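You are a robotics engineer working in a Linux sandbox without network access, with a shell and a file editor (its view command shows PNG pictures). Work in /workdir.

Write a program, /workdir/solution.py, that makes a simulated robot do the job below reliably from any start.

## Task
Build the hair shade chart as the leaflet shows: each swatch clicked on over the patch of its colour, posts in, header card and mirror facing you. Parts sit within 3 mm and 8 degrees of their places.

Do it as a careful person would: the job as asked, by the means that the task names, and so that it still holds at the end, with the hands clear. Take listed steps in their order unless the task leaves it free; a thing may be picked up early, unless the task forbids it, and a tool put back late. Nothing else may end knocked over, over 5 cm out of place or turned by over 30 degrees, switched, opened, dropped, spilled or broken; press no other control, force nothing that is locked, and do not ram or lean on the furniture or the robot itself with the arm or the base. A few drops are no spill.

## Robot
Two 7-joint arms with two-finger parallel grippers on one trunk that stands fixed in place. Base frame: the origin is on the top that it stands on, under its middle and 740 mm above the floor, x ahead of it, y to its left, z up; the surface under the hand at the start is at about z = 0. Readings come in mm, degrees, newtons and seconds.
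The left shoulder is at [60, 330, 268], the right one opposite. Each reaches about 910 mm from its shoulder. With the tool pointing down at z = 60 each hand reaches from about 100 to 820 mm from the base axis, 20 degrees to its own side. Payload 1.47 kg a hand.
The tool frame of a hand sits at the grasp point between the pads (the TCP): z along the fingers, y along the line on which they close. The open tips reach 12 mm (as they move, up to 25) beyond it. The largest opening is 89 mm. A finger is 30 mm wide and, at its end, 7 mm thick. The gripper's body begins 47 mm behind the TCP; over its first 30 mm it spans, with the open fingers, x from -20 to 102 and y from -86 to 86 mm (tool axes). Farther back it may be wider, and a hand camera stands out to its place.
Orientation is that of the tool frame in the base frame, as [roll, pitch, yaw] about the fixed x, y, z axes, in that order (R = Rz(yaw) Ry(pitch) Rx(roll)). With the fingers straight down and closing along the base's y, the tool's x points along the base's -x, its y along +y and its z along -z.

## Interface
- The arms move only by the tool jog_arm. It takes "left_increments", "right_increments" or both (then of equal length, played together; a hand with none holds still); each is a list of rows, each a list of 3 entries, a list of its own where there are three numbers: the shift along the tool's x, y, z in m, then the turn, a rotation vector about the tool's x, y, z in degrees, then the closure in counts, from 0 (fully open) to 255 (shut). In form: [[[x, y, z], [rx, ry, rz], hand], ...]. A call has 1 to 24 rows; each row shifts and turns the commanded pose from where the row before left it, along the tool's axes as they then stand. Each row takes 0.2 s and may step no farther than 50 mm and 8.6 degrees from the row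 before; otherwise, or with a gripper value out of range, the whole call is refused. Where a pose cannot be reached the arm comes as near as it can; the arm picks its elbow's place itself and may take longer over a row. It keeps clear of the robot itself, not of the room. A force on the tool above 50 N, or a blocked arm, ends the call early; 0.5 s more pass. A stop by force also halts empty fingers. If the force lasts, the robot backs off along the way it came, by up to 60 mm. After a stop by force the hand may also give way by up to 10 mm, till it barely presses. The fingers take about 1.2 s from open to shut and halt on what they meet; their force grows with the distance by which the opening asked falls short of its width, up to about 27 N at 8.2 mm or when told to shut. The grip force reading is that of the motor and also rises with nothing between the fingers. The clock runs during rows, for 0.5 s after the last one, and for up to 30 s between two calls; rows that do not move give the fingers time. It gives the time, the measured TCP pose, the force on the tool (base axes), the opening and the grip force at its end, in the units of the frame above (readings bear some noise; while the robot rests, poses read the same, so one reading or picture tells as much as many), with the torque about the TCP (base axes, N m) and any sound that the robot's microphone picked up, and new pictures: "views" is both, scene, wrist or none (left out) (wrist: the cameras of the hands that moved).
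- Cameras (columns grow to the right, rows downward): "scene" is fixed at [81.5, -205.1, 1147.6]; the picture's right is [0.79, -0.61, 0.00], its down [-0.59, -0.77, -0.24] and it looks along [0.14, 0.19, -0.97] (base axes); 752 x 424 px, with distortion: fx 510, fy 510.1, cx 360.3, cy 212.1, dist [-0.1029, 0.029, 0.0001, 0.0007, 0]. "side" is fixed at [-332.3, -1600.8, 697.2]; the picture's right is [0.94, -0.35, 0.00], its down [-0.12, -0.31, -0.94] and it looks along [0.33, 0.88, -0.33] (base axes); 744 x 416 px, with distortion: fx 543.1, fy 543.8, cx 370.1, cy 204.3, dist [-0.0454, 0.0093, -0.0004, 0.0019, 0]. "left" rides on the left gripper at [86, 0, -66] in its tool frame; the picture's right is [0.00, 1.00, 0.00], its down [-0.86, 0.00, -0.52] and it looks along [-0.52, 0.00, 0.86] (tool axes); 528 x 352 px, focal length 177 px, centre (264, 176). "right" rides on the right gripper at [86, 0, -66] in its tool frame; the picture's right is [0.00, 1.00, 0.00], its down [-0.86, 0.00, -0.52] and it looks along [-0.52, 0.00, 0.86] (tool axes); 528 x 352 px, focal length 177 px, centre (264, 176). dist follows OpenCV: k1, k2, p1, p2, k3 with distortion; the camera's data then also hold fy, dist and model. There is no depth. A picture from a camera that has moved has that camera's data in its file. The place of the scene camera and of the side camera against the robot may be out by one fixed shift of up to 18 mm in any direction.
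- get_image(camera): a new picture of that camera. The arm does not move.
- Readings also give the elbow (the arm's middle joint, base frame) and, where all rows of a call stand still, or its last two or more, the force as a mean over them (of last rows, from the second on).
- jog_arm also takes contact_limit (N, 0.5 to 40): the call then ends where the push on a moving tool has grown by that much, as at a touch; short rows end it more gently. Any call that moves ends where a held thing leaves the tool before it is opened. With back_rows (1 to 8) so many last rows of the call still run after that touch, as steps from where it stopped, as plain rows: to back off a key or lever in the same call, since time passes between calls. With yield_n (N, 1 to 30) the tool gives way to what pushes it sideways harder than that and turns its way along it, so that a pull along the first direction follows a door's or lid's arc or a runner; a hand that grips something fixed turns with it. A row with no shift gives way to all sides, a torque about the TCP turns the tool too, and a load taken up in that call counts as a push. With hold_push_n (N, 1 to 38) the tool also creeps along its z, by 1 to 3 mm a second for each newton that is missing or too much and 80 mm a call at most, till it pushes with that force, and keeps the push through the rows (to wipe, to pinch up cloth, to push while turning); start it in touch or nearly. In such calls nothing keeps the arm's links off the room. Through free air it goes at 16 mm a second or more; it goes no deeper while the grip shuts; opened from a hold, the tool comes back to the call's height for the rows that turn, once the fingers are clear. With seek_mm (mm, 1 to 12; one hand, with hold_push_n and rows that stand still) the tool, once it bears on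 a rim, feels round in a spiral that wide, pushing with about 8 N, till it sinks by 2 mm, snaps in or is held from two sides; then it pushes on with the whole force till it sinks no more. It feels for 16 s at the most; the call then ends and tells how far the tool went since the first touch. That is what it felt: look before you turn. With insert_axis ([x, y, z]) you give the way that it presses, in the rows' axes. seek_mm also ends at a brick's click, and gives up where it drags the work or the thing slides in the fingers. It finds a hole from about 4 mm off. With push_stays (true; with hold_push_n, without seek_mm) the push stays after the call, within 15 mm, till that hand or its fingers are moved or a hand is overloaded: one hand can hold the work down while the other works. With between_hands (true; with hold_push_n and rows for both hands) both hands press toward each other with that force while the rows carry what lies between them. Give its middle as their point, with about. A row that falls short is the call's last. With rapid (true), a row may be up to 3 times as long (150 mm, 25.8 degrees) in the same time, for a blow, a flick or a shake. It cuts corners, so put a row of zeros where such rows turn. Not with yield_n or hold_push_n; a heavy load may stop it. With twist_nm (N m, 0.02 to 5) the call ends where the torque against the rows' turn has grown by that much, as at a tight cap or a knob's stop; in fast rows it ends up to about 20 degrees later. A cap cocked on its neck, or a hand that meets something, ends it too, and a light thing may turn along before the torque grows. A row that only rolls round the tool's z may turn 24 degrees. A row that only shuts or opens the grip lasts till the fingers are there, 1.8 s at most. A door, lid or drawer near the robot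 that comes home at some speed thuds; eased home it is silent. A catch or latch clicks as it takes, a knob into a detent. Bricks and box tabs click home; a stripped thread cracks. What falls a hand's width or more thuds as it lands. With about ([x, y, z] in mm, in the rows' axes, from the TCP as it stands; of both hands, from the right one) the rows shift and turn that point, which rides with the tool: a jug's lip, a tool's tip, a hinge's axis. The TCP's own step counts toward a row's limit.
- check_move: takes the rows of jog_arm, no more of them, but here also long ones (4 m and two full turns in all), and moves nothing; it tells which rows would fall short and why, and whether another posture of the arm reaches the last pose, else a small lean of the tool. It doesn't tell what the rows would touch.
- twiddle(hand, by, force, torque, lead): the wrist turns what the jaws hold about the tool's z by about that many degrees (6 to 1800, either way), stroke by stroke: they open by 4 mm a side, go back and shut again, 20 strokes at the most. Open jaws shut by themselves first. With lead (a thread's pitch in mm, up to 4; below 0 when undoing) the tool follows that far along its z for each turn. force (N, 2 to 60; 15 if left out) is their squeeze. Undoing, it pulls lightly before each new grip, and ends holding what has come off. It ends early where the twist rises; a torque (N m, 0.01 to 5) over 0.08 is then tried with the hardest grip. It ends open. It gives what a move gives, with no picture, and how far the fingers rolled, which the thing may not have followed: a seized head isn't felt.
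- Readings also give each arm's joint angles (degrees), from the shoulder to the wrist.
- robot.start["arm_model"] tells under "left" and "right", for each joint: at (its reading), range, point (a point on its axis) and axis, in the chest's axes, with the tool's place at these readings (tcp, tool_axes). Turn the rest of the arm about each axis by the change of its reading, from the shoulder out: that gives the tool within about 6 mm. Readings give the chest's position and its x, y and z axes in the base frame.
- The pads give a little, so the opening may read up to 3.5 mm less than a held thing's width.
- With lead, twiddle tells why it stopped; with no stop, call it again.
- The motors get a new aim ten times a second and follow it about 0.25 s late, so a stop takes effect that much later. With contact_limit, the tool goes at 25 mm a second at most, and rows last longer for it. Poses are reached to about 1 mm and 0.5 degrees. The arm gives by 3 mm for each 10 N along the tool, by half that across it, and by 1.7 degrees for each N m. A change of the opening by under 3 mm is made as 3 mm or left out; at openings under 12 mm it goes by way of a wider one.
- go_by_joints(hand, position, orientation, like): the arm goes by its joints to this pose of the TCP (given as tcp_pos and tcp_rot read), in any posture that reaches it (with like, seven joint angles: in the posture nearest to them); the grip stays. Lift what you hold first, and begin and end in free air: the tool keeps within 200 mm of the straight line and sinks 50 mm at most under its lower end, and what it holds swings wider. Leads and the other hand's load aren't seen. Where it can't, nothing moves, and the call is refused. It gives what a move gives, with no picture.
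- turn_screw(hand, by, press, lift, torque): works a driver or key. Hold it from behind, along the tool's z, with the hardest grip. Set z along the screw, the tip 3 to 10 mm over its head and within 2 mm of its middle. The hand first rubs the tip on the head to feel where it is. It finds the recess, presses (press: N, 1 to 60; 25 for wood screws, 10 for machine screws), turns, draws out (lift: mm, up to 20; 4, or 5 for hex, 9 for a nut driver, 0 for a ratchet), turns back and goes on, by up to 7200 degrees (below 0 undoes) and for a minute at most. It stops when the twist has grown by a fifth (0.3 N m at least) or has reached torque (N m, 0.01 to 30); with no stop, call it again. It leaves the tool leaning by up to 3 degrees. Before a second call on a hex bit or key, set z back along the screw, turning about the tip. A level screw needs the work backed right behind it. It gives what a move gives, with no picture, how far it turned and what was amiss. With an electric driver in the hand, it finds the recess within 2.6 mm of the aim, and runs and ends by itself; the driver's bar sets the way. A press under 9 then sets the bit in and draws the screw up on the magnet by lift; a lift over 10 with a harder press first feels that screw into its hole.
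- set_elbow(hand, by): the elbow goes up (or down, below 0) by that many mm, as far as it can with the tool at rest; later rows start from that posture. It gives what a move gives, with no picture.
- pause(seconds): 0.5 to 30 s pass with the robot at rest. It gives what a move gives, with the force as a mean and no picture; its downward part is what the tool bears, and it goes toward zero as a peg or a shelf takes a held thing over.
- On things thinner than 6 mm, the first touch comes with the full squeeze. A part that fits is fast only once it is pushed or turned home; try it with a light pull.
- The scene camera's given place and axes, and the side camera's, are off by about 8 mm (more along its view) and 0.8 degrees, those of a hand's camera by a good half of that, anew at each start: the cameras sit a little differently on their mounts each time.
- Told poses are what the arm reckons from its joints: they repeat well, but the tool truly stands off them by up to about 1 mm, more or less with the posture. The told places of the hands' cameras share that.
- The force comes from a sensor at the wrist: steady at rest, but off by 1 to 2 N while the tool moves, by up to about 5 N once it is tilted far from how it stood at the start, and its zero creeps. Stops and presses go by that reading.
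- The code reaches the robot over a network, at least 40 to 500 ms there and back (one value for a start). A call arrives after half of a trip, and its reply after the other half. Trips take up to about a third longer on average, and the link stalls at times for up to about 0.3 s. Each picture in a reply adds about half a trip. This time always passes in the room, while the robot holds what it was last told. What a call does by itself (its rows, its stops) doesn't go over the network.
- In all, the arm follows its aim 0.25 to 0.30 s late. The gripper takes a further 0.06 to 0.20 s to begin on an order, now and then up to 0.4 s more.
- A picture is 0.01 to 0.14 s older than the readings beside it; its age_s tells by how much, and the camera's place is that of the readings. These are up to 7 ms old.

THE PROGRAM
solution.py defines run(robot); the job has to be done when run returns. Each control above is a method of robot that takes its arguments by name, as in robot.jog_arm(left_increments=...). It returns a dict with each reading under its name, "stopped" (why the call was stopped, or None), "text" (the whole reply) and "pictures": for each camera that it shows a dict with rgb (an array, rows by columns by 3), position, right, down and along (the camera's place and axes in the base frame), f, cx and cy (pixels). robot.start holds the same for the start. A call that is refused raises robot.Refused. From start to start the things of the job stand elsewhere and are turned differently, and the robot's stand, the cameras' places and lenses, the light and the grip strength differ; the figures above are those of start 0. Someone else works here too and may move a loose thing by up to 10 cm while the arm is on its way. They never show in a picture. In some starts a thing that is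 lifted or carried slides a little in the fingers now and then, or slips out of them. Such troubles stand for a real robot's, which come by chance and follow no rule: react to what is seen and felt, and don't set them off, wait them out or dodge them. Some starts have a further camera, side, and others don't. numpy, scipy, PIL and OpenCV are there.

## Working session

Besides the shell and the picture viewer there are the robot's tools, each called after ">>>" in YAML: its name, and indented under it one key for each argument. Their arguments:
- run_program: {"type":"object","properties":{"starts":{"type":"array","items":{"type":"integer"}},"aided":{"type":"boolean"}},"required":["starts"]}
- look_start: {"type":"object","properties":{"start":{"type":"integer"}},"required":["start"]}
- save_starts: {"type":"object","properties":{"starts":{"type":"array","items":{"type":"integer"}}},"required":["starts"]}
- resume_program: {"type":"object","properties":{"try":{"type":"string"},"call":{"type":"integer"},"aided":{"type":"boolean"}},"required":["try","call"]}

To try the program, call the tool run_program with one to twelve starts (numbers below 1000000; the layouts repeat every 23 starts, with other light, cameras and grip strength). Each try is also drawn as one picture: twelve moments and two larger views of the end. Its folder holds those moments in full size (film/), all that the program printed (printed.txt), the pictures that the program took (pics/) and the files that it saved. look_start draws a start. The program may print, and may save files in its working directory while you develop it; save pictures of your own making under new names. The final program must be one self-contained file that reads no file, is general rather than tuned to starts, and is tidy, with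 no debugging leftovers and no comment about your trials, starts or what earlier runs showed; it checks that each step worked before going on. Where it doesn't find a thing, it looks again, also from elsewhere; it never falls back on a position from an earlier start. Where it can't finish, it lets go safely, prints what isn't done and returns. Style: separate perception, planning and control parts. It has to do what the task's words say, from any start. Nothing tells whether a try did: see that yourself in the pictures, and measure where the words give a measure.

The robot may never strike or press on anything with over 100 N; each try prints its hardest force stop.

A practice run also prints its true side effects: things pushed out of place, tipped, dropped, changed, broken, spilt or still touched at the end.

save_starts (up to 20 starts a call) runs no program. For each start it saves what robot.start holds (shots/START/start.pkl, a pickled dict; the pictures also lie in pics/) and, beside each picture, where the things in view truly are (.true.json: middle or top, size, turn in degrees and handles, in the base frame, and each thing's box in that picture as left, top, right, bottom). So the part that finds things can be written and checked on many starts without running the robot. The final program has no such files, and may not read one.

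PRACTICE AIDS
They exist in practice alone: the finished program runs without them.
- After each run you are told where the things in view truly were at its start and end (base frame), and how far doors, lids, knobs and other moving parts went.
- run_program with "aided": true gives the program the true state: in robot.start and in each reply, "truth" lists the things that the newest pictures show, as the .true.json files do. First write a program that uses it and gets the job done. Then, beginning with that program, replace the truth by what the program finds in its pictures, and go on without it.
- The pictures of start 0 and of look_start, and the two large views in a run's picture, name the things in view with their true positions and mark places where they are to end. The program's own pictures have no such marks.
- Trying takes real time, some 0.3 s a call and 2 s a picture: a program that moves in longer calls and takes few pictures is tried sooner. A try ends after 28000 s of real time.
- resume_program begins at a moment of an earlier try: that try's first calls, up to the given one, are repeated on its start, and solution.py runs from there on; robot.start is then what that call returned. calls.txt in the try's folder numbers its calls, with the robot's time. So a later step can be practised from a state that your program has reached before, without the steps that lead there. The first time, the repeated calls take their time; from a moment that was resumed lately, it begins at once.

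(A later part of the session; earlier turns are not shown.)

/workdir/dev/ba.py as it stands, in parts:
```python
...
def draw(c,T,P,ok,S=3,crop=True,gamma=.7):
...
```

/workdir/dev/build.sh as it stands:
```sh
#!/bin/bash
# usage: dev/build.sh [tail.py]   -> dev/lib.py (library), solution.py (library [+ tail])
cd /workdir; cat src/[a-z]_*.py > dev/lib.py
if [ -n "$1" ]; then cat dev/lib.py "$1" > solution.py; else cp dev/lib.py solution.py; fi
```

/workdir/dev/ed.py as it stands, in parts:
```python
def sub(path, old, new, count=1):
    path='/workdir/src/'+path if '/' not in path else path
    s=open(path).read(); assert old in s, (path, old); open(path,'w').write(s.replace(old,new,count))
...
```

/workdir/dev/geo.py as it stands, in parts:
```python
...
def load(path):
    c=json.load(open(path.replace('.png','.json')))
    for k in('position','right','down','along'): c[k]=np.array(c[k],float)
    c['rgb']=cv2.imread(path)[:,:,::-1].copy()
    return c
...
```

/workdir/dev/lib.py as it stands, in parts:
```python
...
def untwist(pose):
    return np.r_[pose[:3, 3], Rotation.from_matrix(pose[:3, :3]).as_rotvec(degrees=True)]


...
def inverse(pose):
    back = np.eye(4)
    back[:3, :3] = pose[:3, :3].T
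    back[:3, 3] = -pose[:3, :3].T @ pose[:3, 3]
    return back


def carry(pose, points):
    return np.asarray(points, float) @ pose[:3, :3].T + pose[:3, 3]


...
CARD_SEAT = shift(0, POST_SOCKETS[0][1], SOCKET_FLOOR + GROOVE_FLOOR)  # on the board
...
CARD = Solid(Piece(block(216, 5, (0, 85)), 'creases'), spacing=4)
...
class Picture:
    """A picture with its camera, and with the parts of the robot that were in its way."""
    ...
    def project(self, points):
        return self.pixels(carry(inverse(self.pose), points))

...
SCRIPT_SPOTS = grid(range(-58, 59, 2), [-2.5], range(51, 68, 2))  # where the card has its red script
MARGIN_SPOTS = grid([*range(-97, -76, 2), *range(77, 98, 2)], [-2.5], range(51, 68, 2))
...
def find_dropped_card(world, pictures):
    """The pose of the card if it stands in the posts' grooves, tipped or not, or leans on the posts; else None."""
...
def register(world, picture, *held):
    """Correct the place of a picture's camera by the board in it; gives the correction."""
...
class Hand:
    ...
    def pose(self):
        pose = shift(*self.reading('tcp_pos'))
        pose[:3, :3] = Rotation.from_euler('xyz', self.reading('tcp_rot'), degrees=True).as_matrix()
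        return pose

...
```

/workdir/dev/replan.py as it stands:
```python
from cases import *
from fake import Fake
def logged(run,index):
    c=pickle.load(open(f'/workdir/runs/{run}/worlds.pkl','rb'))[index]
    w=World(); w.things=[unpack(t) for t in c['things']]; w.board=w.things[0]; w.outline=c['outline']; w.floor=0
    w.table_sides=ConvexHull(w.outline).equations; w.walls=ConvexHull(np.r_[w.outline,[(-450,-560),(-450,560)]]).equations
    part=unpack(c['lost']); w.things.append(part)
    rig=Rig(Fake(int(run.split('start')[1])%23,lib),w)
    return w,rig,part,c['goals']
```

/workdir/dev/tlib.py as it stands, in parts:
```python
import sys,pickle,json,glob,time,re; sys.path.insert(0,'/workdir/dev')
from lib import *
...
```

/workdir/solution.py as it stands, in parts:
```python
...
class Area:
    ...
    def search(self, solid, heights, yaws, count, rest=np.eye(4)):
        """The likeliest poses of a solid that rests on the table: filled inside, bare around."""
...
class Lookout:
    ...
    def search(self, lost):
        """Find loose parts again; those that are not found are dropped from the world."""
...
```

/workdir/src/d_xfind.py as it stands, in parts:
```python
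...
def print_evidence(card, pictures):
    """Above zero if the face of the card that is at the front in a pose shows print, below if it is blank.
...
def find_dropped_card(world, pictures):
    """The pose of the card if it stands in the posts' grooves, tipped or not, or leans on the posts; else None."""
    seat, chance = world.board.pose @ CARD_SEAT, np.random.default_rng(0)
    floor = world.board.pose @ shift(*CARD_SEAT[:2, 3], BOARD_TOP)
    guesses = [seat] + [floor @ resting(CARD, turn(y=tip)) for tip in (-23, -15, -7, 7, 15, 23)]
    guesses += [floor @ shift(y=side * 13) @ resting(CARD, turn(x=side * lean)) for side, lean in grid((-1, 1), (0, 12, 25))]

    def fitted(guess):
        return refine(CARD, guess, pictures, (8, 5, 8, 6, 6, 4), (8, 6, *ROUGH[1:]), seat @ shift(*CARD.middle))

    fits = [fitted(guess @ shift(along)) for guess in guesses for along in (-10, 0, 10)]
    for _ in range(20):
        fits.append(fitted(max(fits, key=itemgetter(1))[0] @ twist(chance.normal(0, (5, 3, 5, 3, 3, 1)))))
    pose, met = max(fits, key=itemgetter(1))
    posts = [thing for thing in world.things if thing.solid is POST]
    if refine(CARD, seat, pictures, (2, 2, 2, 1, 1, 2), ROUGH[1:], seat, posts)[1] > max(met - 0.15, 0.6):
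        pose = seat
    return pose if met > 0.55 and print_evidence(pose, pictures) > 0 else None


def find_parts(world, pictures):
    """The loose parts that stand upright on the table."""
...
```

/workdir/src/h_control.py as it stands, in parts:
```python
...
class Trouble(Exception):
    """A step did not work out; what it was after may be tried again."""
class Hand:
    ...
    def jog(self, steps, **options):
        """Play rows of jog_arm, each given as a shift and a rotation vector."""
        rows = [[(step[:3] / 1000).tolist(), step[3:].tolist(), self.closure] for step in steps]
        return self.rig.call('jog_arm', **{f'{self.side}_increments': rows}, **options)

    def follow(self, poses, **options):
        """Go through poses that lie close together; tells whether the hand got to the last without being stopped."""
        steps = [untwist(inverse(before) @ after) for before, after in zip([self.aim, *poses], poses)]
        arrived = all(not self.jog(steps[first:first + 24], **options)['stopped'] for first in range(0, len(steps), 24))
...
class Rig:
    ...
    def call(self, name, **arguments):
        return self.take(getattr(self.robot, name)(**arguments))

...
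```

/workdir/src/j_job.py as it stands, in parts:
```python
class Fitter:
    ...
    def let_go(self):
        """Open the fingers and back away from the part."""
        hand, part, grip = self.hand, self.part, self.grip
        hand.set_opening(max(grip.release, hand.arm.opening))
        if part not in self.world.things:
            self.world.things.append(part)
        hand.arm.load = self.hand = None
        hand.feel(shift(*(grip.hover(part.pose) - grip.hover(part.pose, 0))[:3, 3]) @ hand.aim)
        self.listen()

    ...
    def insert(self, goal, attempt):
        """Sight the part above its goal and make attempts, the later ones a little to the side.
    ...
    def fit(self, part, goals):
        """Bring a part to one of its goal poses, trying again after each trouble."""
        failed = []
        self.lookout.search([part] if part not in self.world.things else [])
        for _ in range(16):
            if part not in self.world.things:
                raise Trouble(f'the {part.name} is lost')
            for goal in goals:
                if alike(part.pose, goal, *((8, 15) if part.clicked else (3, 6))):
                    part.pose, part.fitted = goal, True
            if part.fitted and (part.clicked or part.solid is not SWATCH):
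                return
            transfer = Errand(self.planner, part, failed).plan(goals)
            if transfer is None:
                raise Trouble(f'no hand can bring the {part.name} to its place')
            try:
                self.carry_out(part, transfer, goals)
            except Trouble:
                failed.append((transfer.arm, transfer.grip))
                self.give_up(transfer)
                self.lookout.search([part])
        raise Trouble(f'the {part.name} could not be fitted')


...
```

```bash
cd /workdir; cp -r src dev/src_bak8; cat > /tmp/e.py <<'EOF'
import sys; sys.path.insert(0,'/workdir/dev')
from ed import *
sub('src/d_xfind.py', """        pose = seat
    return pose if met > 0.55 and print_evidence(pose, pictures) > 0 else None
""", """        pose = seat
    elif met < 0.7:
        return None
    return pose if print_evidence(pose, pictures) > 0 else None
""")
sub('src/h_control.py', """        return self.rig.call('jog_arm', **{f'{self.side}_increments': rows}, **options)
""", """        try:
            return self.rig.call('jog_arm', **{f'{self.side}_increments': rows}, **options)
        except self.rig.robot.Refused as refusal:
            raise Trouble(f'a move of the {self.side} hand was refused') from refusal
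""")
sub('src/j_job.py', """        self.lookout.search([part] if part not in self.world.things else [])
""", """        if part not in self.world.things:
            self.lookout.search([part])
""")
EOF
cat dev/ed.py; python3 /tmp/e.py; dev/build.sh dev/tail_log.py; python3 -c "import ast;ast.parse(open('solution.py').read())"; diff -r src dev/src_bak8
```

```text
def sub(path, old, new, count=1):
    path='/workdir/src/'+path if '/' not in path else path
    s=open(path).read(); assert old in s, (path, old); open(path,'w').write(s.replace(old,new,count))
def between(path, first, last, new):
    """replace from the text first up to (not including) the text last"""
    path='/workdir/src/'+path if '/' not in path else path
    s=open(path).read(); i=s.index(first); j=len(s) if last is None else s.index(last,i+1); open(path,'w').write(s[:i]+new+s[j:])
diff -r src/d_xfind.py dev/src_bak8/d_xfind.py
102,104c102
<     elif met < 0.7:
<         return None
<     return pose if print_evidence(pose, pictures) > 0 else None
---
>     return pose if met > 0.55 and print_evidence(pose, pictures) > 0 else None
diff -r src/h_control.py dev/src_bak8/h_control.py
62,65c62
<         try:
<             return self.rig.call('jog_arm', **{f'{self.side}_increments': rows}, **options)
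<         except self.rig.robot.Refused as refusal:
<             raise Trouble(f'a move of the {self.side} hand was refused') from refusal
---
>         return self.rig.call('jog_arm', **{f'{self.side}_increments': rows}, **options)
diff -r src/j_job.py dev/src_bak8/j_job.py
252,253c252
<         if part not in self.world.things:
<             self.lookout.search([part])
---
>         self.lookout.search([part] if part not in self.world.things else [])
```

>>> run_program:
  starts: [169,170,171,172,173,174,175,176,177,178,179,180]

```text
start 169: the program ran to its end; ended at 613 s after 328 calls; force stops 0; side effects: none; picture: runs/044_start169/film.png
truly, at the start (base frame, mm): grooved post middle [158.0, -15.0, 52.0], turned 43.0 degrees; grooved post middle [95.0, -94.0, 52.0], turned -135.0 degrees; header card middle [465.0, 410.0, 47.0], turned -90.0 degrees; small mirror middle [483.0, -120.0, 47.0], turned 165.0 degrees; black hair swatch middle [465.0, -235.0, 9.0], turned 13.0 degrees; brown hair swatch middle [397.0, 327.0, 9.0], turned 148.0 degrees; gold hair swatch middle [645.0, -253.0, 9.0], turned -126.0 degrees; silver hair swatch middle [233.0, 385.0, 9.0], turned 35.0 degrees; purple hair swatch middle [360.0, -220.0, 9.0], turned 169.0 degrees; red hair swatch middle [356.0, 414.0, 9.0], turned -64.0 degrees; orange hair swatch middle [605.0, 323.0, 9.0], turned 75.0 degrees; pink hair swatch middle [211.0, -337.0, 9.0], turned 85.0 degrees; leaflet middle [651.0, 35.0, 133.0], turned -92.0 degrees
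truly, at the end (base frame, mm): grooved post middle [438.0, 203.0, 58.0], turned -90.0 degrees; grooved post middle [438.0, -23.0, 58.0], turned 90.0 degrees; header card middle [437.0, 88.0, 84.0], turned -90.0 degrees; small mirror middle [315.0, -24.0, 53.0], turned -90.0 degrees; black hair swatch middle [350.0, 190.0, 27.0], turned -90.0 degrees; brown hair swatch middle [350.0, 136.0, 27.0], turned -90.0 degrees; gold hair swatch middle [350.0, 82.0, 27.0], turned -90.0 degrees; silver hair swatch middle [350.0, 28.0, 27.0], turned -90.0 degrees; purple hair swatch middle [259.0, 190.0, 27.0], turned -90.0 degrees; red hair swatch middle [258.0, 136.0, 27.0], turned -90.0 degrees; orange hair swatch middle [259.0, 82.0, 27.0], turned -91.0 degrees; pink hair swatch middle [258.0, 28.0, 27.0], turned -90.0 degrees; leaflet middle [651.0, 35.0, 133.0], turned -92.0 degrees
The chart is built.

start 170: the program ran to its end; ended at 710 s after 359 calls; force stops 0; side effects: none; picture: runs/044_start170/film.png
truly, at the start (base frame, mm): grooved post middle [217.0, -306.0, 52.0], turned -143.0 degrees; grooved post middle [480.0, -218.0, 52.0], turned -173.0 degrees; header card middle [415.0, 460.0, 47.0], turned -90.0 degrees; small mirror middle [380.0, -314.0, 47.0], turned -38.0 degrees; black hair swatch middle [116.0, 109.0, 9.0], turned 169.0 degrees; brown hair swatch middle [294.0, 405.0, 9.0], turned -29.0 degrees; gold hair swatch middle [270.0, -77.0, 9.0], turned -66.0 degrees; silver hair swatch middle [182.0, 488.0, 9.0], turned -153.0 degrees; purple hair swatch middle [333.0, -151.0, 9.0], turned 97.0 degrees; red hair swatch middle [202.0, 319.0, 9.0], turned -142.0 degrees; orange hair swatch middle [331.0, 574.0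, 9.0], turned 155.0 degrees; pink hair swatch middle [121.0, -154.0, 9.0], turned 6.0 degrees; leaflet middle [582.0, 37.0, 133.0], turned -97.0 degrees; sealed tint gloves carton middle [630.0, -400.0, 45.0], turned -82.0 degrees
truly, at the end (base frame, mm): grooved post middle [387.0, 28.0, 58.0], turned 90.0 degrees; grooved post middle [387.0, 252.0, 58.0], turned 90.0 degrees; header card middle [387.0, 140.0, 84.0], turned -90.0 degrees; small mirror middle [265.0, 27.0, 53.0], turned -90.0 degrees; black hair swatch middle [300.0, 240.0, 27.0], turned -90.0 degrees; brown hair swatch middle [300.0, 186.0, 27.0], turned -90.0 degrees; gold hair swatch middle [300.0, 132.0, 27.0], turned -90.0 degrees; silver hair swatch middle [300.0, 78.0, 27.0], turned -90.0 degrees; purple hair swatch middle [208.0, 240.0, 27.0], turned -90.0 degrees; red hair swatch middle [208.0, 186.0, 27.0], turned -90.0 degrees; orange hair swatch middle [208.0, 132.0, 27.0], turned -90.0 degrees; pink hair swatch middle [208.0, 78.0, 27.0], turned -90.0 degrees; leaflet middle [582.0, 37.0, 133.0], turned -97.0 degrees
The chart is built.

start 171: the program ran to its end; ended at 688 s after 397 calls; force stops 0; side effects: none; picture: runs/044_start171/film.png
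truly, at the start (base frame, mm): grooved post middle [452.0, -370.0, 52.0], turned -144.0 degrees; grooved post middle [258.0, -303.0, 52.0], turned 36.0 degrees; header card middle [465.0, 360.0, 47.0], turned -90.0 degrees; small mirror middle [434.0, -267.0, 47.0], turned -144.0 degrees; black hair swatch middle [150.0, -142.0, 9.0], turned -13.0 degrees; brown hair swatch middle [373.0, 298.0, 9.0], turned 63.0 degrees; gold hair swatch middle [69.0, -224.0, 9.0], turned -27.0 degrees; silver hair swatch middle [275.0, 216.0, 9.0], turned -110.0 degrees; purple hair swatch middle [264.0, -400.0, 9.0], turned -10.0 degrees; red hair swatch middle [376.0, 422.0, 9.0], turned -12.0 degrees; orange hair swatch middle [431.0, 445.0, 9.0], turned 8.0 degrees; pink hair swatch middle [502.0, -82.0, 9.0], turned -174.0 degrees; leaflet middle [657.0, 54.0, 133.0], turned -89.0 degrees; sealed tint gloves carton middle [680.0, -500.0, 45.0], turned -82.0 degrees
truly, at the end (base frame, mm): grooved post middle [437.0, -72.0, 58.0], turned 90.0 degrees; grooved post middle [437.0, 152.0, 58.0], turned -90.0 degrees; header card middle [437.0, 39.0, 84.0], turned -90.0 degrees; small mirror middle [315.0, -74.0, 53.0], turned -89.0 degrees; black hair swatch middle [350.0, 140.0, 27.0], turned -90.0 degrees; brown hair swatch middle [350.0, 86.0, 27.0], turned -90.0 degrees; gold hair swatch middle [350.0, 32.0, 27.0], turned -90.0 degrees; silver hair swatch middle [351.0, -22.0, 27.0], turned -90.0 degrees; purple hair swatch middle [258.0, 140.0, 27.0], turned -90.0 degrees; red hair swatch middle [258.0, 86.0, 27.0], turned -90.0 degrees; orange hair swatch middle [258.0, 32.0, 27.0], turned -90.0 degrees; pink hair swatch middle [259.0, -22.0, 27.0], turned -90.0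 degrees; leaflet middle [657.0, 54.0, 133.0], turned -89.0 degrees
The chart is built.

start 172: the program ran to its end; ended at 711 s after 377 calls; force stops 0; side effects: none; picture: runs/044_start172/film.png
truly, at the start (base frame, mm): grooved post middle [168.0, -6.0, 52.0], turned 134.0 degrees; grooved post middle [472.0, 11.0, 52.0], turned -27.0 degrees; header card middle [465.0, 510.0, 47.0], turned -90.0 degrees; small mirror middle [543.0, -89.0, 47.0], turned -39.0 degrees; black hair swatch middle [174.0, -191.0, 9.0], turned -166.0 degrees; brown hair swatch middle [85.0, 458.0, 9.0], turned 171.0 degrees; gold hair swatch middle [134.0, 109.0, 9.0], turned 138.0 degrees; silver hair swatch middle [278.0, 501.0, 9.0], turned -122.0 degrees; purple hair swatch middle [432.0, -185.0, 9.0], turned -106.0 degrees; red hair swatch middle [89.0, 589.0, 9.0], turned -79.0 degrees; orange hair swatch middle [361.0, 584.0, 9.0], turned -174.0 degrees; pink hair swatch middle [267.0, -22.0, 9.0], turned 35.0 degrees; leaflet middle [615.0, 225.0, 133.0], turned -92.0 degrees
truly, at the end (base frame, mm): grooved post middle [437.0, 78.0, 58.0], turned -90.0 degrees; grooved post middle [437.0, 302.0, 58.0], turned 90.0 degrees; header card middle [437.0, 189.0, 84.0], turned -90.0 degrees; small mirror middle [315.0, 77.0, 53.0], turned -90.0 degrees; black hair swatch middle [350.0, 290.0, 27.0], turned -90.0 degrees; brown hair swatch middle [350.0, 236.0, 27.0], turned -90.0 degrees; gold hair swatch middle [350.0, 182.0, 27.0], turned -90.0 degrees; silver hair swatch middle [350.0, 128.0, 27.0], turned -90.0 degrees; purple hair swatch middle [258.0, 290.0, 27.0], turned -90.0 degrees; red hair swatch middle [258.0, 236.0, 27.0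], turned -90.0 degrees; orange hair swatch middle [258.0, 182.0, 27.0], turned -90.0 degrees; pink hair swatch middle [258.0, 128.0, 27.0], turned -90.0 degrees; leaflet middle [615.0, 225.0, 133.0], turned -92.0 degrees
The chart is built.

start 173: the program ran to its end; ended at 727 s after 394 calls; force stops 0; side effects: none; picture: runs/044_start173/film.png
truly, at the start (base frame, mm): grooved post middle [381.0, -136.0, 52.0], turned -80.0 degrees; grooved post middle [346.0, -276.0, 52.0], turned 27.0 degrees; header card middle [415.0, 460.0, 47.0], turned -90.0 degrees; small mirror middle [243.0, -230.0, 47.0], turned 134.0 degrees; black hair swatch middle [20.0, -117.0, 9.0], turned 22.0 degrees; brown hair swatch middle [227.0, 390.0, 9.0], turned 133.0 degrees; gold hair swatch middle [300.0, -100.0, 9.0], turned -179.0 degrees; silver hair swatch middle [32.0, 434.0, 9.0], turned -20.0 degrees; purple hair swatch middle [437.0, -270.0, 9.0], turned -49.0 degrees; red hair swatch middle [206.0, 593.0, 9.0], turned 68.0 degrees; orange hair swatch middle [32.0, 214.0, 9.0], turned 120.0 degrees; pink hair swatch middle [327.0, -387.0, 9.0], turned -77.0 degrees; leaflet middle [592.0, 164.0, 133.0], turned -84.0 degrees
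truly, at the end (base frame, mm): grooved post middle [387.0, 253.0, 58.0], turned -90.0 degrees; grooved post middle [387.0, 28.0, 58.0], turned -90.0 degrees; header card middle [387.0, 140.0, 84.0], turned -90.0 degrees; small mirror middle [266.0, 26.0, 53.0], turned -90.0 degrees; black hair swatch middle [300.0, 240.0, 27.0], turned -90.0 degrees; brown hair swatch middle [300.0, 186.0, 27.0], turned -90.0 degrees; gold hair swatch middle [300.0, 132.0, 27.0], turned -90.0 degrees; silver hair swatch middle [300.0, 78.0, 27.0], turned -90.0 degrees; purple hair swatch middle [208.0, 240.0, 27.0], turned -90.0 degrees; red hair swatch middle [208.0, 186.0, 27.0], turned -90.0 degrees; orange hair swatch middle [208.0, 132.0, 27.0], turned -90.0 degrees; pink hair swatch middle [208.0, 78.0, 27.0], turned -90.0 degrees; leaflet middle [592.0, 164.0, 133.0], turned -84.0 degrees
The chart is built.

start 174: the program ran to its end; ended at 682 s after 388 calls; force stops 0; side effects: none; picture: runs/044_start174/film.png
truly, at the start (base frame, mm): grooved post middle [381.0, -255.0, 52.0], turned 40.0 degrees; grooved post middle [164.0, -337.0, 52.0], turned -141.0 degrees; header card middle [465.0, 410.0, 47.0], turned -90.0 degrees; small mirror middle [531.0, -269.0, 47.0], turned 170.0 degrees; black hair swatch middle [255.0, -235.0, 9.0], turned -159.0 degrees; brown hair swatch middle [318.0, 324.0, 9.0], turned -26.0 degrees; gold hair swatch middle [143.0, 36.0, 9.0], turned -149.0 degrees; silver hair swatch middle [94.0, 430.0, 9.0], turned -5.0 degrees; purple hair swatch middle [337.0, -127.0, 9.0], turned 79.0 degrees; red hair swatch middle [273.0, 539.0, 9.0], turned -101.0 degrees; orange hair swatch middle [98.0, 167.0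, 9.0], turned -74.0 degrees; pink hair swatch middle [389.0, -345.0, 9.0], turned -13.0 degrees; leaflet middle [652.0, 8.0, 133.0], turned -87.0 degrees; sealed tint gloves carton middle [680.0, -450.0, 45.0], turned -82.0 degrees
truly, at the end (base frame, mm): grooved post middle [437.0, 202.0, 58.0], turned -90.0 degrees; grooved post middle [438.0, -22.0, 58.0], turned 90.0 degrees; header card middle [437.0, 90.0, 84.0], turned -90.0 degrees; small mirror middle [315.0, -23.0, 53.0], turned -90.0 degrees; black hair swatch middle [350.0, 190.0, 27.0], turned -90.0 degrees; brown hair swatch middle [350.0, 136.0, 27.0], turned -90.0 degrees; gold hair swatch middle [350.0, 82.0, 27.0], turned -90.0 degrees; silver hair swatch middle [350.0, 28.0, 27.0], turned -90.0 degrees; purple hair swatch middle [258.0, 190.0, 27.0], turned -90.0 degrees; red hair swatch middle [258.0, 136.0, 27.0], turned -90.0 degrees; orange hair swatch middle [258.0, 82.0, 27.0], turned -90.0 degrees; pink hair swatch middle [258.0, 28.0, 27.0], turned -90.0 degrees; leaflet middle [652.0, 8.0, 133.0], turned -87.0 degrees
The chart is built.

start 175: the program ran to its end; ended at 547 s after 327 calls; force stops 0; side effects: none; picture: runs/044_start175/film.png
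truly, at the start (base frame, mm): grooved post middle [479.0, -119.0, 52.0], turned -180.0 degrees; grooved post middle [438.0, -173.0, 52.0], turned 16.0 degrees; header card middle [465.0, 410.0, 47.0], turned -90.0 degrees; small mirror middle [390.0, -345.0, 47.0], turned 117.0 degrees; black hair swatch middle [328.0, -123.0, 9.0], turned -60.0 degrees; brown hair swatch middle [120.0, 150.0, 9.0], turned 9.0 degrees; gold hair swatch middle [348.0, -444.0, 9.0], turned 27.0 degrees; silver hair swatch middle [283.0, 492.0, 9.0], turned -82.0 degrees; purple hair swatch middle [145.0, -84.0, 9.0], turned -7.0 degrees; red hair swatch middle [154.0, 248.0, 9.0], turned -136.0 degrees; orange hair swatch middle [311.0, 415.0, 9.0], turned -29.0 degrees; pink hair swatch middle [377.0, -246.0, 9.0], turned -77.0 degrees; leaflet middle [641.0, 26.0, 133.0], turned -83.0 degrees; sealed tint gloves carton middle [680.0, -450.0, 45.0], turned -82.0 degrees
truly, at the end (base frame, mm): grooved post middle [437.0, 202.0, 58.0], turned 90.0 degrees; grooved post middle [438.0, -22.0, 58.0], turned -91.0 degrees; header card middle [448.0, 101.0, 61.0], turned -92.0 degrees; small mirror middle [316.0, -24.0, 53.0], turned -89.0 degrees; black hair swatch middle [350.0, 190.0, 27.0], turned -90.0 degrees; brown hair swatch middle [350.0, 136.0, 27.0], turned -90.0 degrees; gold hair swatch middle [350.0, 82.0, 27.0], turned -90.0 degrees; silver hair swatch middle [350.0, 28.0, 27.0], turned -90.0 degrees; purple hair swatch middle [258.0, 190.0, 27.0], turned -90.0 degrees; red hair swatch middle [258.0, 136.0, 27.0], turned -90.0 degrees; orange hair swatch middle [259.0, 82.0, 27.0], turned -90.0 degrees; pink hair swatch middle [258.0, 28.0, 27.0], turned -90.0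 degrees; leaflet middle [641.0, 26.0, 133.0], turned -83.0 degrees
Trouble: the header card is lost.
Trouble: the header card is lost.
Not fitted: header card.

start 176: the program ran to its end; ended at 721 s after 377 calls; force stops 0; side effects: none; picture: runs/044_start176/film.png
truly, at the start (base frame, mm): grooved post middle [297.0, -165.0, 52.0], turned -39.0 degrees; grooved post middle [457.0, -98.0, 52.0], turned 63.0 degrees; header card middle [465.0, 410.0, 47.0], turned -90.0 degrees; small mirror middle [150.0, -56.0, 47.0], turned 176.0 degrees; black hair swatch middle [152.0, 90.0, 9.0], turned -28.0 degrees; brown hair swatch middle [596.0, 414.0, 9.0], turned 160.0 degrees; gold hair swatch middle [461.0, -219.0, 9.0], turned -178.0 degrees; silver hair swatch middle [403.0, 394.0, 9.0], turned -13.0 degrees; purple hair swatch middle [591.0, -175.0, 9.0], turned 47.0 degrees; red hair swatch middle [210.0, 319.0, 9.0], turned -15.0 degrees; orange hair swatch middle [506.0, 127.0, 9.0], turned -8.0 degrees; pink hair swatch middle [432.0, -320.0, 9.0], turned -74.0 degrees; leaflet middle [652.0, 102.0, 133.0], turned -92.0 degrees
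truly, at the end (base frame, mm): grooved post middle [438.0, -22.0, 58.0], turned 91.0 degrees; grooved post middle [437.0, 202.0, 58.0], turned -90.0 degrees; header card middle [437.0, 89.0, 84.0], turned -90.0 degrees; small mirror middle [316.0, -24.0, 53.0], turned -90.0 degrees; black hair swatch middle [350.0, 190.0, 27.0], turned -90.0 degrees; brown hair swatch middle [350.0, 136.0, 27.0], turned -90.0 degrees; gold hair swatch middle [351.0, 82.0, 27.0], turned -91.0 degrees; silver hair swatch middle [351.0, 28.0, 27.0], turned -90.0 degrees; purple hair swatch middle [259.0, 190.0, 27.0], turned -91.0 degrees; red hair swatch middle [258.0, 136.0, 27.0], turned -90.0 degrees; orange hair swatch middle [259.0, 82.0, 27.0], turned -90.0 degrees; pink hair swatch middle [258.0, 28.0, 27.0], turned -90.0 degrees; leaflet middle [652.0, 102.0, 133.0], turned -92.0 degrees
The chart is built.

start 177: the program ran to its end; ended at 738 s after 396 calls; force stops 0; side effects: none; picture: runs/044_start177/film.png
truly, at the start (base frame, mm): grooved post middle [358.0, -185.0, 52.0], turned -48.0 degrees; grooved post middle [326.0, -479.0, 52.0], turned -11.0 degrees; header card middle [465.0, 310.0, 47.0], turned -90.0 degrees; small mirror middle [385.0, -400.0, 47.0], turned -41.0 degrees; black hair swatch middle [503.0, -392.0, 9.0], turned 143.0 degrees; brown hair swatch middle [342.0, 211.0, 9.0], turned -46.0 degrees; gold hair swatch middle [278.0, -242.0, 9.0], turned 146.0 degrees; silver hair swatch middle [367.0, 309.0, 9.0], turned -30.0 degrees; purple hair swatch middle [536.0, -535.0, 9.0], turned 55.0 degrees; red hair swatch middle [258.0, 459.0, 9.0], turned 137.0 degrees; orange hair swatch middle [246.0, 199.0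, 9.0], turned 102.0 degrees; pink hair swatch middle [130.0, -90.0, 9.0], turned -118.0 degrees; leaflet middle [596.0, -66.0, 133.0], turned -94.0 degrees
truly, at the end (base frame, mm): grooved post middle [438.0, 102.0, 58.0], turned 90.0 degrees; grooved post middle [438.0, -122.0, 58.0], turned -90.0 degrees; header card middle [437.0, -11.0, 84.0], turned -90.0 degrees; small mirror middle [315.0, -124.0, 53.0], turned -89.0 degrees; black hair swatch middle [350.0, 90.0, 27.0], turned -90.0 degrees; brown hair swatch middle [350.0, 36.0, 27.0], turned -90.0 degrees; gold hair swatch middle [351.0, -18.0, 27.0], turned -90.0 degrees; silver hair swatch middle [351.0, -72.0, 27.0], turned -90.0 degrees; purple hair swatch middle [258.0, 90.0, 27.0], turned -90.0 degrees; red hair swatch middle [258.0, 36.0, 27.0], turned -90.0 degrees; orange hair swatch middle [259.0, -18.0, 27.0], turned -90.0 degrees; pink hair swatch middle [259.0, -72.0, 27.0], turned -90.0 degrees; leaflet middle [596.0, -66.0, 133.0], turned -94.0 degrees
The chart is built.

start 178: the program ran to its end; ended at 758 s after 424 calls; force stops 0; side effects: none; picture: runs/044_start178/film.png
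truly, at the start (base frame, mm): grooved post middle [215.0, -436.0, 52.0], turned 5.0 degrees; grooved post middle [458.0, -463.0, 52.0], turned -31.0 degrees; header card middle [465.0, 310.0, 47.0], turned -90.0 degrees; small mirror middle [174.0, -183.0, 47.0], turned 142.0 degrees; black hair swatch middle [66.0, -178.0, 9.0], turned 130.0 degrees; brown hair swatch middle [390.0, 192.0, 9.0], turned 146.0 degrees; gold hair swatch middle [311.0, -257.0, 9.0], turned -171.0 degrees; silver hair swatch middle [307.0, 307.0, 9.0], turned -29.0 degrees; purple hair swatch middle [167.0, -307.0, 9.0], turned 104.0 degrees; red hair swatch middle [559.0, 374.0, 9.0], turned -96.0 degrees; orange hair swatch middle [603.0, 266.0, 9.0], turned -119.0 degrees; pink hair swatch middle [300.0, -378.0, 9.0], turned -35.0 degrees; leaflet middle [627.0, -40.0, 133.0], turned -81.0 degrees
truly, at the end (base frame, mm): grooved post middle [437.0, 102.0, 58.0], turned -90.0 degrees; grooved post middle [437.0, -122.0, 58.0], turned -90.0 degrees; header card middle [437.0, -10.0, 84.0], turned -90.0 degrees; small mirror middle [315.0, -123.0, 53.0], turned -90.0 degrees; black hair swatch middle [350.0, 90.0, 27.0], turned -90.0 degrees; brown hair swatch middle [350.0, 36.0, 27.0], turned -90.0 degrees; gold hair swatch middle [350.0, -18.0, 27.0], turned -90.0 degrees; silver hair swatch middle [351.0, -72.0, 27.0], turned -91.0 degrees; purple hair swatch middle [258.0, 90.0, 27.0], turned -90.0 degrees; red hair swatch middle [258.0, 36.0, 27.0], turned -90.0 degrees; orange hair swatch middle [258.0, -18.0, 27.0], turned -90.0 degrees; pink hair swatch middle [258.0, -72.0, 27.0], turned -90.0 degrees; leaflet middle [627.0, -40.0, 133.0], turned -81.0 degrees
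The chart is built.

start 179: the program ran to its end; ended at 681 s after 332 calls; force stops 0; side effects: none; picture: runs/044_start179/film.png
truly, at the start (base frame, mm): grooved post middle [496.0, -108.0, 52.0], turned -108.0 degrees; grooved post middle [250.0, -235.0, 52.0], turned 179.0 degrees; header card middle [465.0, 410.0, 47.0], turned -90.0 degrees; small mirror middle [176.0, -365.0, 47.0], turned 83.0 degrees; black hair swatch middle [158.0, -24.0, 9.0], turned 31.0 degrees; brown hair swatch middle [541.0, 395.0, 9.0], turned -139.0 degrees; gold hair swatch middle [316.0, -151.0, 9.0], turned -64.0 degrees; silver hair swatch middle [233.0, 300.0, 9.0], turned 176.0 degrees; purple hair swatch middle [473.0, -224.0, 9.0], turned -116.0 degrees; red hair swatch middle [548.0, 534.0, 9.0], turned 78.0 degrees; orange hair swatch middle [362.0, 495.0, 9.0], turned 145.0 degrees; pink hair swatch middle [401.0, -311.0, 9.0], turned 75.0 degrees; leaflet middle [651.0, -31.0, 133.0], turned -93.0 degrees
truly, at the end (base frame, mm): grooved post middle [438.0, 203.0, 58.0], turned 90.0 degrees; grooved post middle [438.0, -22.0, 58.0], turned 90.0 degrees; header card middle [437.0, 90.0, 84.0], turned -90.0 degrees; small mirror middle [315.0, -24.0, 53.0], turned -90.0 degrees; black hair swatch middle [350.0, 190.0, 27.0], turned -90.0 degrees; brown hair swatch middle [350.0, 136.0, 27.0], turned -90.0 degrees; gold hair swatch middle [351.0, 82.0, 27.0], turned -90.0 degrees; silver hair swatch middle [350.0, 28.0, 27.0], turned -90.0 degrees; purple hair swatch middle [258.0, 190.0, 27.0], turned -90.0 degrees; red hair swatch middle [259.0, 136.0, 27.0], turned -90.0 degrees; orange hair swatch middle [258.0, 82.0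, 27.0], turned -90.0 degrees; pink hair swatch middle [258.0, 28.0, 27.0], turned -90.0 degrees; leaflet middle [651.0, -31.0, 133.0], turned -93.0 degrees
The chart is built.

start 180: the program ran to its end; ended at 659 s after 389 calls; force stops 0; side effects: none; picture: runs/044_start180/film.png
truly, at the start (base frame, mm): grooved post middle [196.0, -427.0, 52.0], turned -42.0 degrees; grooved post middle [503.0, -158.0, 52.0], turned 0.0 degrees; header card middle [465.0, 310.0, 47.0], turned -90.0 degrees; small mirror middle [354.0, -494.0, 47.0], turned -90.0 degrees; black hair swatch middle [63.0, -176.0, 9.0], turned -115.0 degrees; brown hair swatch middle [630.0, 249.0, 9.0], turned 178.0 degrees; gold hair swatch middle [286.0, -223.0, 9.0], turned -31.0 degrees; silver hair swatch middle [335.0, 210.0, 9.0], turned 2.0 degrees; purple hair swatch middle [579.0, -384.0, 9.0], turned -16.0 degrees; red hair swatch middle [391.0, 366.0, 9.0], turned -142.0 degrees; orange hair swatch middle [134.0, 120.0, 9.0], turned -67.0 degrees; pink hair swatch middle [365.0, -294.0, 9.0], turned 38.0 degrees; leaflet middle [648.0, -51.0, 133.0], turned -91.0 degrees; sealed tint gloves carton middle [680.0, -550.0, 45.0], turned -82.0 degrees
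truly, at the end (base frame, mm): grooved post middle [437.0, -122.0, 58.0], turned 90.0 degrees; grooved post middle [437.0, 102.0, 58.0], turned 90.0 degrees; header card middle [437.0, -9.0, 84.0], turned -90.0 degrees; small mirror middle [316.0, -123.0, 53.0], turned -90.0 degrees; black hair swatch middle [351.0, 90.0, 27.0], turned -90.0 degrees; brown hair swatch middle [350.0, 36.0, 27.0], turned -90.0 degrees; gold hair swatch middle [350.0, -18.0, 27.0], turned -90.0 degrees; silver hair swatch middle [350.0, -72.0, 27.0], turned -90.0 degrees; purple hair swatch middle [258.0, 90.0, 27.0], turned -90.0 degrees; red hair swatch middle [258.0, 36.0, 27.0], turned -90.0 degrees; orange hair swatch middle [259.0, -18.0, 27.0], turned -91.0 degrees; pink hair swatch middle [258.0, -72.0, 27.0], turned -90.0 degrees; leaflet middle [648.0, -51.0, 133.0], turned -91.0 degrees
The chart is built.
```

```bash
cd /workdir; d=runs/044_start175; n=$(grep -n "PLAN header card" $d/log.txt | head -1 | cut -d: -f1); sed -n "$n,+90p" $d/log.txt | grep -v "board offset\|sameness" | cut -c1-190; python3 dev/t_cardmet.py 044_start175
```

```text
PLAN header card [466.8 409.9   4. ] h-90.1 t0.4 left grip 5 lean 0 0  cost 1.0 = g0.0 p0.0 q0.0 -> [437.1  90.   41.5] h-90.0 t0.0
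  #251 423s jo l [ 60.   76.1 630.5] F [0.1 0.8 0.3] T [-0.06, 0.01, -0.02] w 32.0    
  #252 426s go r [ 447.3 -262.1  395.2] F [0.4 0.4 0.1] T [-0.07, 0.06, 0.01] w 88.3    
  #253 428s go l [387.6  67.3 412.9] F [0.2 0.9 0.4] T [-0.09, 0.03, -0.05] w 32.0    
  #254 430s go l [465.9 410.3 146.9] F [0.3 0.7 0.4] T [-0.08, 0.03, 0.0] w 32.0    
  #255 picture 73 left [465.9 496.3 207. ]
     fit [-0.  -0.1  0.   0.4  0.  -0. ] 1.0
  #256 430s jo l [464.7 409.9 147.3] F [0.3 0.6 0.8] T [-0.07, 0.04, -0.01] w 32.0    
  #257 434s jo l [465.4 409.8  84.8] F [0.4 0.9 0.7] T [-0.11, 0.06, 0.0] w 32.0 {'contact_limit': 5.0}   
  #258 picture 74 scene
  #259 436s jo l [465.2 410.   84.6] F [0.4 0.8 0.5] T [-0.09, 0.07, 0.0] w 4.8    
  #260 438s jo l [465.4 409.7 190.3] F [0.4 0.7 0.6] T [-0.09, 0.06, 0.0] w 4.8    
  #261 440s go l [437.5  89.1 228.1] F [0.2 0.8 0.4] T [-0.1, 0.02, -0.01] w 0.0   stopped (left hand): the held thing left the tool; the commanded pose  {'heard': 'thud'}
TROUBLE the left arm was stopped on its way
TROUBLE the header card slipped out
TROUBLE the header card slipped out
  #262 441s jo l [437.6  89.4 228. ] F [0.  0.7 0.4] T [-0.08, 0.01, 0.0] w 16.0    
  #263 442s jo l [437.   89.7 288. ] F [0.3 0.7 0.4] T [-0.08, 0.03, -0.01] w 16.0    
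SEARCH ['header card']
  #264 444s jo l [437.   89.7 288.4] F [0.4 0.9 0.4] T [-0.11, 0.05, 0.0] w 89.0    
  #265 448s go l [527.  304.9 238.1] F [0.2 0.8 0.7] T [-0.13, -0.02, 0.04] w 89.0    
  #266 picture 75 left [580.8 214.1 234.9]
  #267 449s go l [556.7 357.  298.6] F [0.5 1.  0.8] T [-0.17, 0.02, 0.09] w 89.0    
  #268 452s go l [527.3 515.4 238.5] F [0.5 0.9 0.1] T [-0.09, 0.04, 0.01] w 89.0    
  #269 picture 76 left [580.  606.2 234.8]
  #270 453s go l [534.1 410.2 263.3] F [0.2 0.9 0.4] T [-0.12, 0.01, 0.04] w 89.0    
  #271 picture 77 left [637.3 410.3 287.2]
CARD False
  #272 457s go r [376.7 -14.9 275.2] F [0.7 0.5 0.5] T [-0.09, 0.11, 0.04] w 88.3    
  #273 picture 78 right [ 327.6 -105.6  280. ]
  #274 461s go l [376.6 194.8 275.7] F [0.2 0.6 0.5] T [0.0, 0.05, -0.06] w 89.0    
  #275 picture 79 left [324.4 285.3 272.5]
  #276 464s go l [309.5 285.7 630.5] F [0.  0.7 0.3] T [-0.06, 0.02, -0.06] w 89.0    
  #277 469s go r [315.9  90.  275.5] F [0.6 0.4 0. ] T [-0.05, 0.07, 0.02] w 88.3    
  #278 picture 80 right [212.6  86.4 280.1]
CARD False
TROUBLE the header card is lost
PLAN mirror [ 395.4 -342.2    0. ] h116.3 t0.0 right grip 58 lean 0 0  cost 1.3 = g0.0 p0.5 q0.0 -> [310.  -23.2   6. ] h-90.0 t0.0
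  #279 472s jo r [316.   89.9 275.5] F [0.7 0.3 0.1] T [-0.04, 0.08, 0.03] w 73.6    
  #280 478s go r [ 386.9 -347.   143.4] F [0.7 0.8 0.1] T [-0.13, 0.11, 0.01] w 73.6    
  #281 picture 81 right [ 316.8 -385.4  208.4]
     fit [0.8 0.5 0.  0.  0.  0.8] 0.84
  #282 479s jo r [ 386.1 -346.2  143.5] F [0.6 0.4 0. ] T [-0.07, 0.09, 0.01] w 73.6    
  #283 482s jo r [ 385.8 -345.8   78.7] F [0.6 0.6 0. ] T [-0.11, 0.1, 0.01] w 73.6 {'contact_limit': 5.0}   
  #284 picture 82 scene
  #285 484s jo r [ 386.  -346.    79.1] F [0.7 0.5 0.1] T [-0.1, 0.11, 0.01] w 57.6    
  #286 486s jo r [ 385.5 -346.1  130.3] F [ 0.6  0.2 -0.5] T [-0.04, 0.09, 0.0] w 57.6    
  #287 488s go r [318.8 -23.2 136.2] F [ 0.8  0.5 -0.4] T [-0.08, 0.12, 0.01] w 57.6    
  #288 489s jo r [319.3 -23.6 136.3] F [ 0.6  0.5 -0.4] T [-0.09, 0.09, 0.01] w 57.6    
  #289 492s go l [318.3 102.9 238.9] F [0.2 1.1 0.2] T [-0.06, 0.01, 0.0] w 89.0    
  #290 picture 83 right [397.6 -19.8 201.1]
  #291 picture 84 left [318.4 205.4 217.3]
   in hand 2 [-1.6  0.2  1.   0.6  0.2  0.2] 0.93 
  #292 494s jo r [321.  -23.1 103.9] F [ 0.6  0.3 -0.1] T [-0.07, 0.08, 0.01] w 57.6 {'contact_limit': 5.0}   
  #293 496s jo r [321.  -23.3  85. ] F [-0.3 -1.1  4. ] T [-0.1, 0.12, 0.02] w 57.6 {'contact_limit': 8}   
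  #294 498s jo r [321.1 -23.3  85. ] F [0.3 0.5 0.4] T [-0.08, 0.05, 0.01] w 66.6    
  #295 499s jo r [320.9 -23.4 143.5] F [0.5 0.  0.1] T [-0.01, 0.07, 0.01] w 66.6    
  #296 picture 85 right [399.6 -18.7 208.6]
     fit [ 1.  -0.5 -0.  -0.2  0.3  0.4] 0.54
SITS mirror True
  #297 501s go l [286.8 369.9 401.7] F [0.1 0.7 0.6] T [-0.09, 0.03, 0.0] w 89.0    
  #298 503s go r [ 400.7 -133.7  395.5] F [0.7 0.3 0.2] T [-0.07, 0.11, 0.01] w 66.6    
  #299 506s go l [318.  158.8 248.3] F [0.3 0.9 0.5] T [-0.08, 0.04, -0.02] w 89.0    
  #300 picture 86 left [318.4 261.  272.6]
  #301 508s jo r [ 400.6 -133.4  395.3] F [0.7 0.4 0.3] T [-0.08, 0.1, 0.01] w 89.0    
  #302 510s go l [286.1 370.  401.5] F [0.5 0.6 0.6] T [-0.06, 0.06, 0.01] w 89.0    
  #303 512s go r [376.5  58.  247.9] F [0.7 0.5 0.2] T [-0.1, 0.1, 0.02] w 89.0    
  #304 picture 87 right [462.   12.8 278.9]
  #305 517s go r [259.3  57.4 249. ] F [0.9 0.3 0.2] T [-0.04, 0.13, 0.04] w 89.0    
  #306 picture 88 right [175.7   5.5 279.7]
     fit [ 0.1  0.7 -1.6  1.5  0.1  1. ] 0.75
INSPECT swatch for patch 1 True
     fit [ 0.1 -0.  -0.6  0.1  0.3  0.1] 0.74
INSPECT swatch for patch 2 True
     fit [ 0.2 -0.2 -0.5 -0.  -0.  -0.2] 0.78
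INSPECT swatch for patch 3 True
     fit [ 0.3 -0.5 -0.7 -0.1 -0.5  0.1] 0.82
044_start175 CARD False | met 0.79 without posts 0.86 print -0.08 [452.  95.  56.]
044_start175 CARD False | met 0.78 without posts 0.88 print -0.05 [450.  96.  59.]
```

View /workdir/runs/044_start175/film.png

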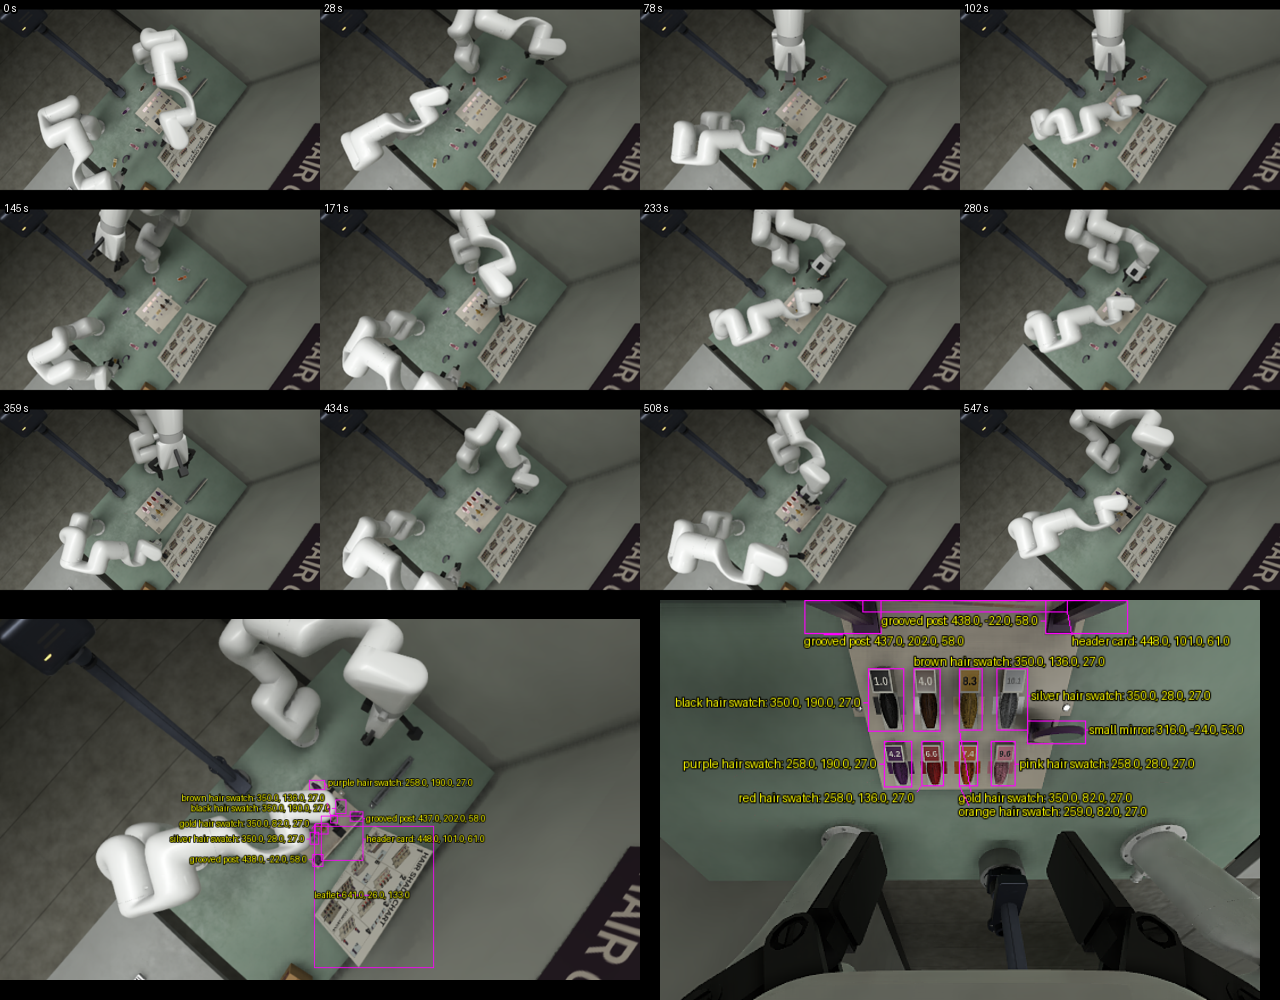

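```bash
cd /workdir; cat > /tmp/v.py <<'EOF'
import sys; sys.path.insert(0,'/workdir/dev')
from replan import *
import lib
run='044_start175'
args=pickle.load(open(f'/workdir/runs/{run}/pictures.pkl','rb'))
w,rig,part,goals=logged(run,0); w.things.remove(part)
P=[Picture(*args[i]) for i in (78,79,80)]
for p in P: register(w,p)
fits=[]; real=lib.refine
def spy(*a,**kw):
    r=real(*a,**kw); fits.append(r); return r
lib.refine=spy; lib.find_dropped_card(w,P); lib.refine=real
best=max(fits[:-1],key=lambda f:f[1]); print(untwist(inverse(w.board.pose@CARD_SEAT)@best[0]),best[1])
ims=[]
for p in P:
    im=draw(p,[(CARD,best[0])],S=4)
    for spots,c in ((SCRIPT_SPOTS,(0,0,255)),(MARGIN_SPOTS,(255,0,0))):
        for u,v in (p.project(carry(best[0],spots))+.5)*4: im[int(v),int(u)]=c
    u,v=(p.project(carry(best[0],CARD.middle)[None])[0]*4).astype(int)
    ims.append(cv2.getRectSubPix(im,(700,420),(float(u),float(v))))
    print(print_evidence(best[0],[p]))
cv2.imwrite('/workdir/v/a.png',np.vstack([np.hstack(ims[:2]),np.hstack([ims[2],ims[2]*0])]))
EOF
python3 /tmp/v.py
```

```text
[ -3.76  15.45 -28.07   1.16  -1.27  -3.15] 0.786046511627907
-0.15321666359901429
-0.07983263194561005
0.15593042612075805
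```

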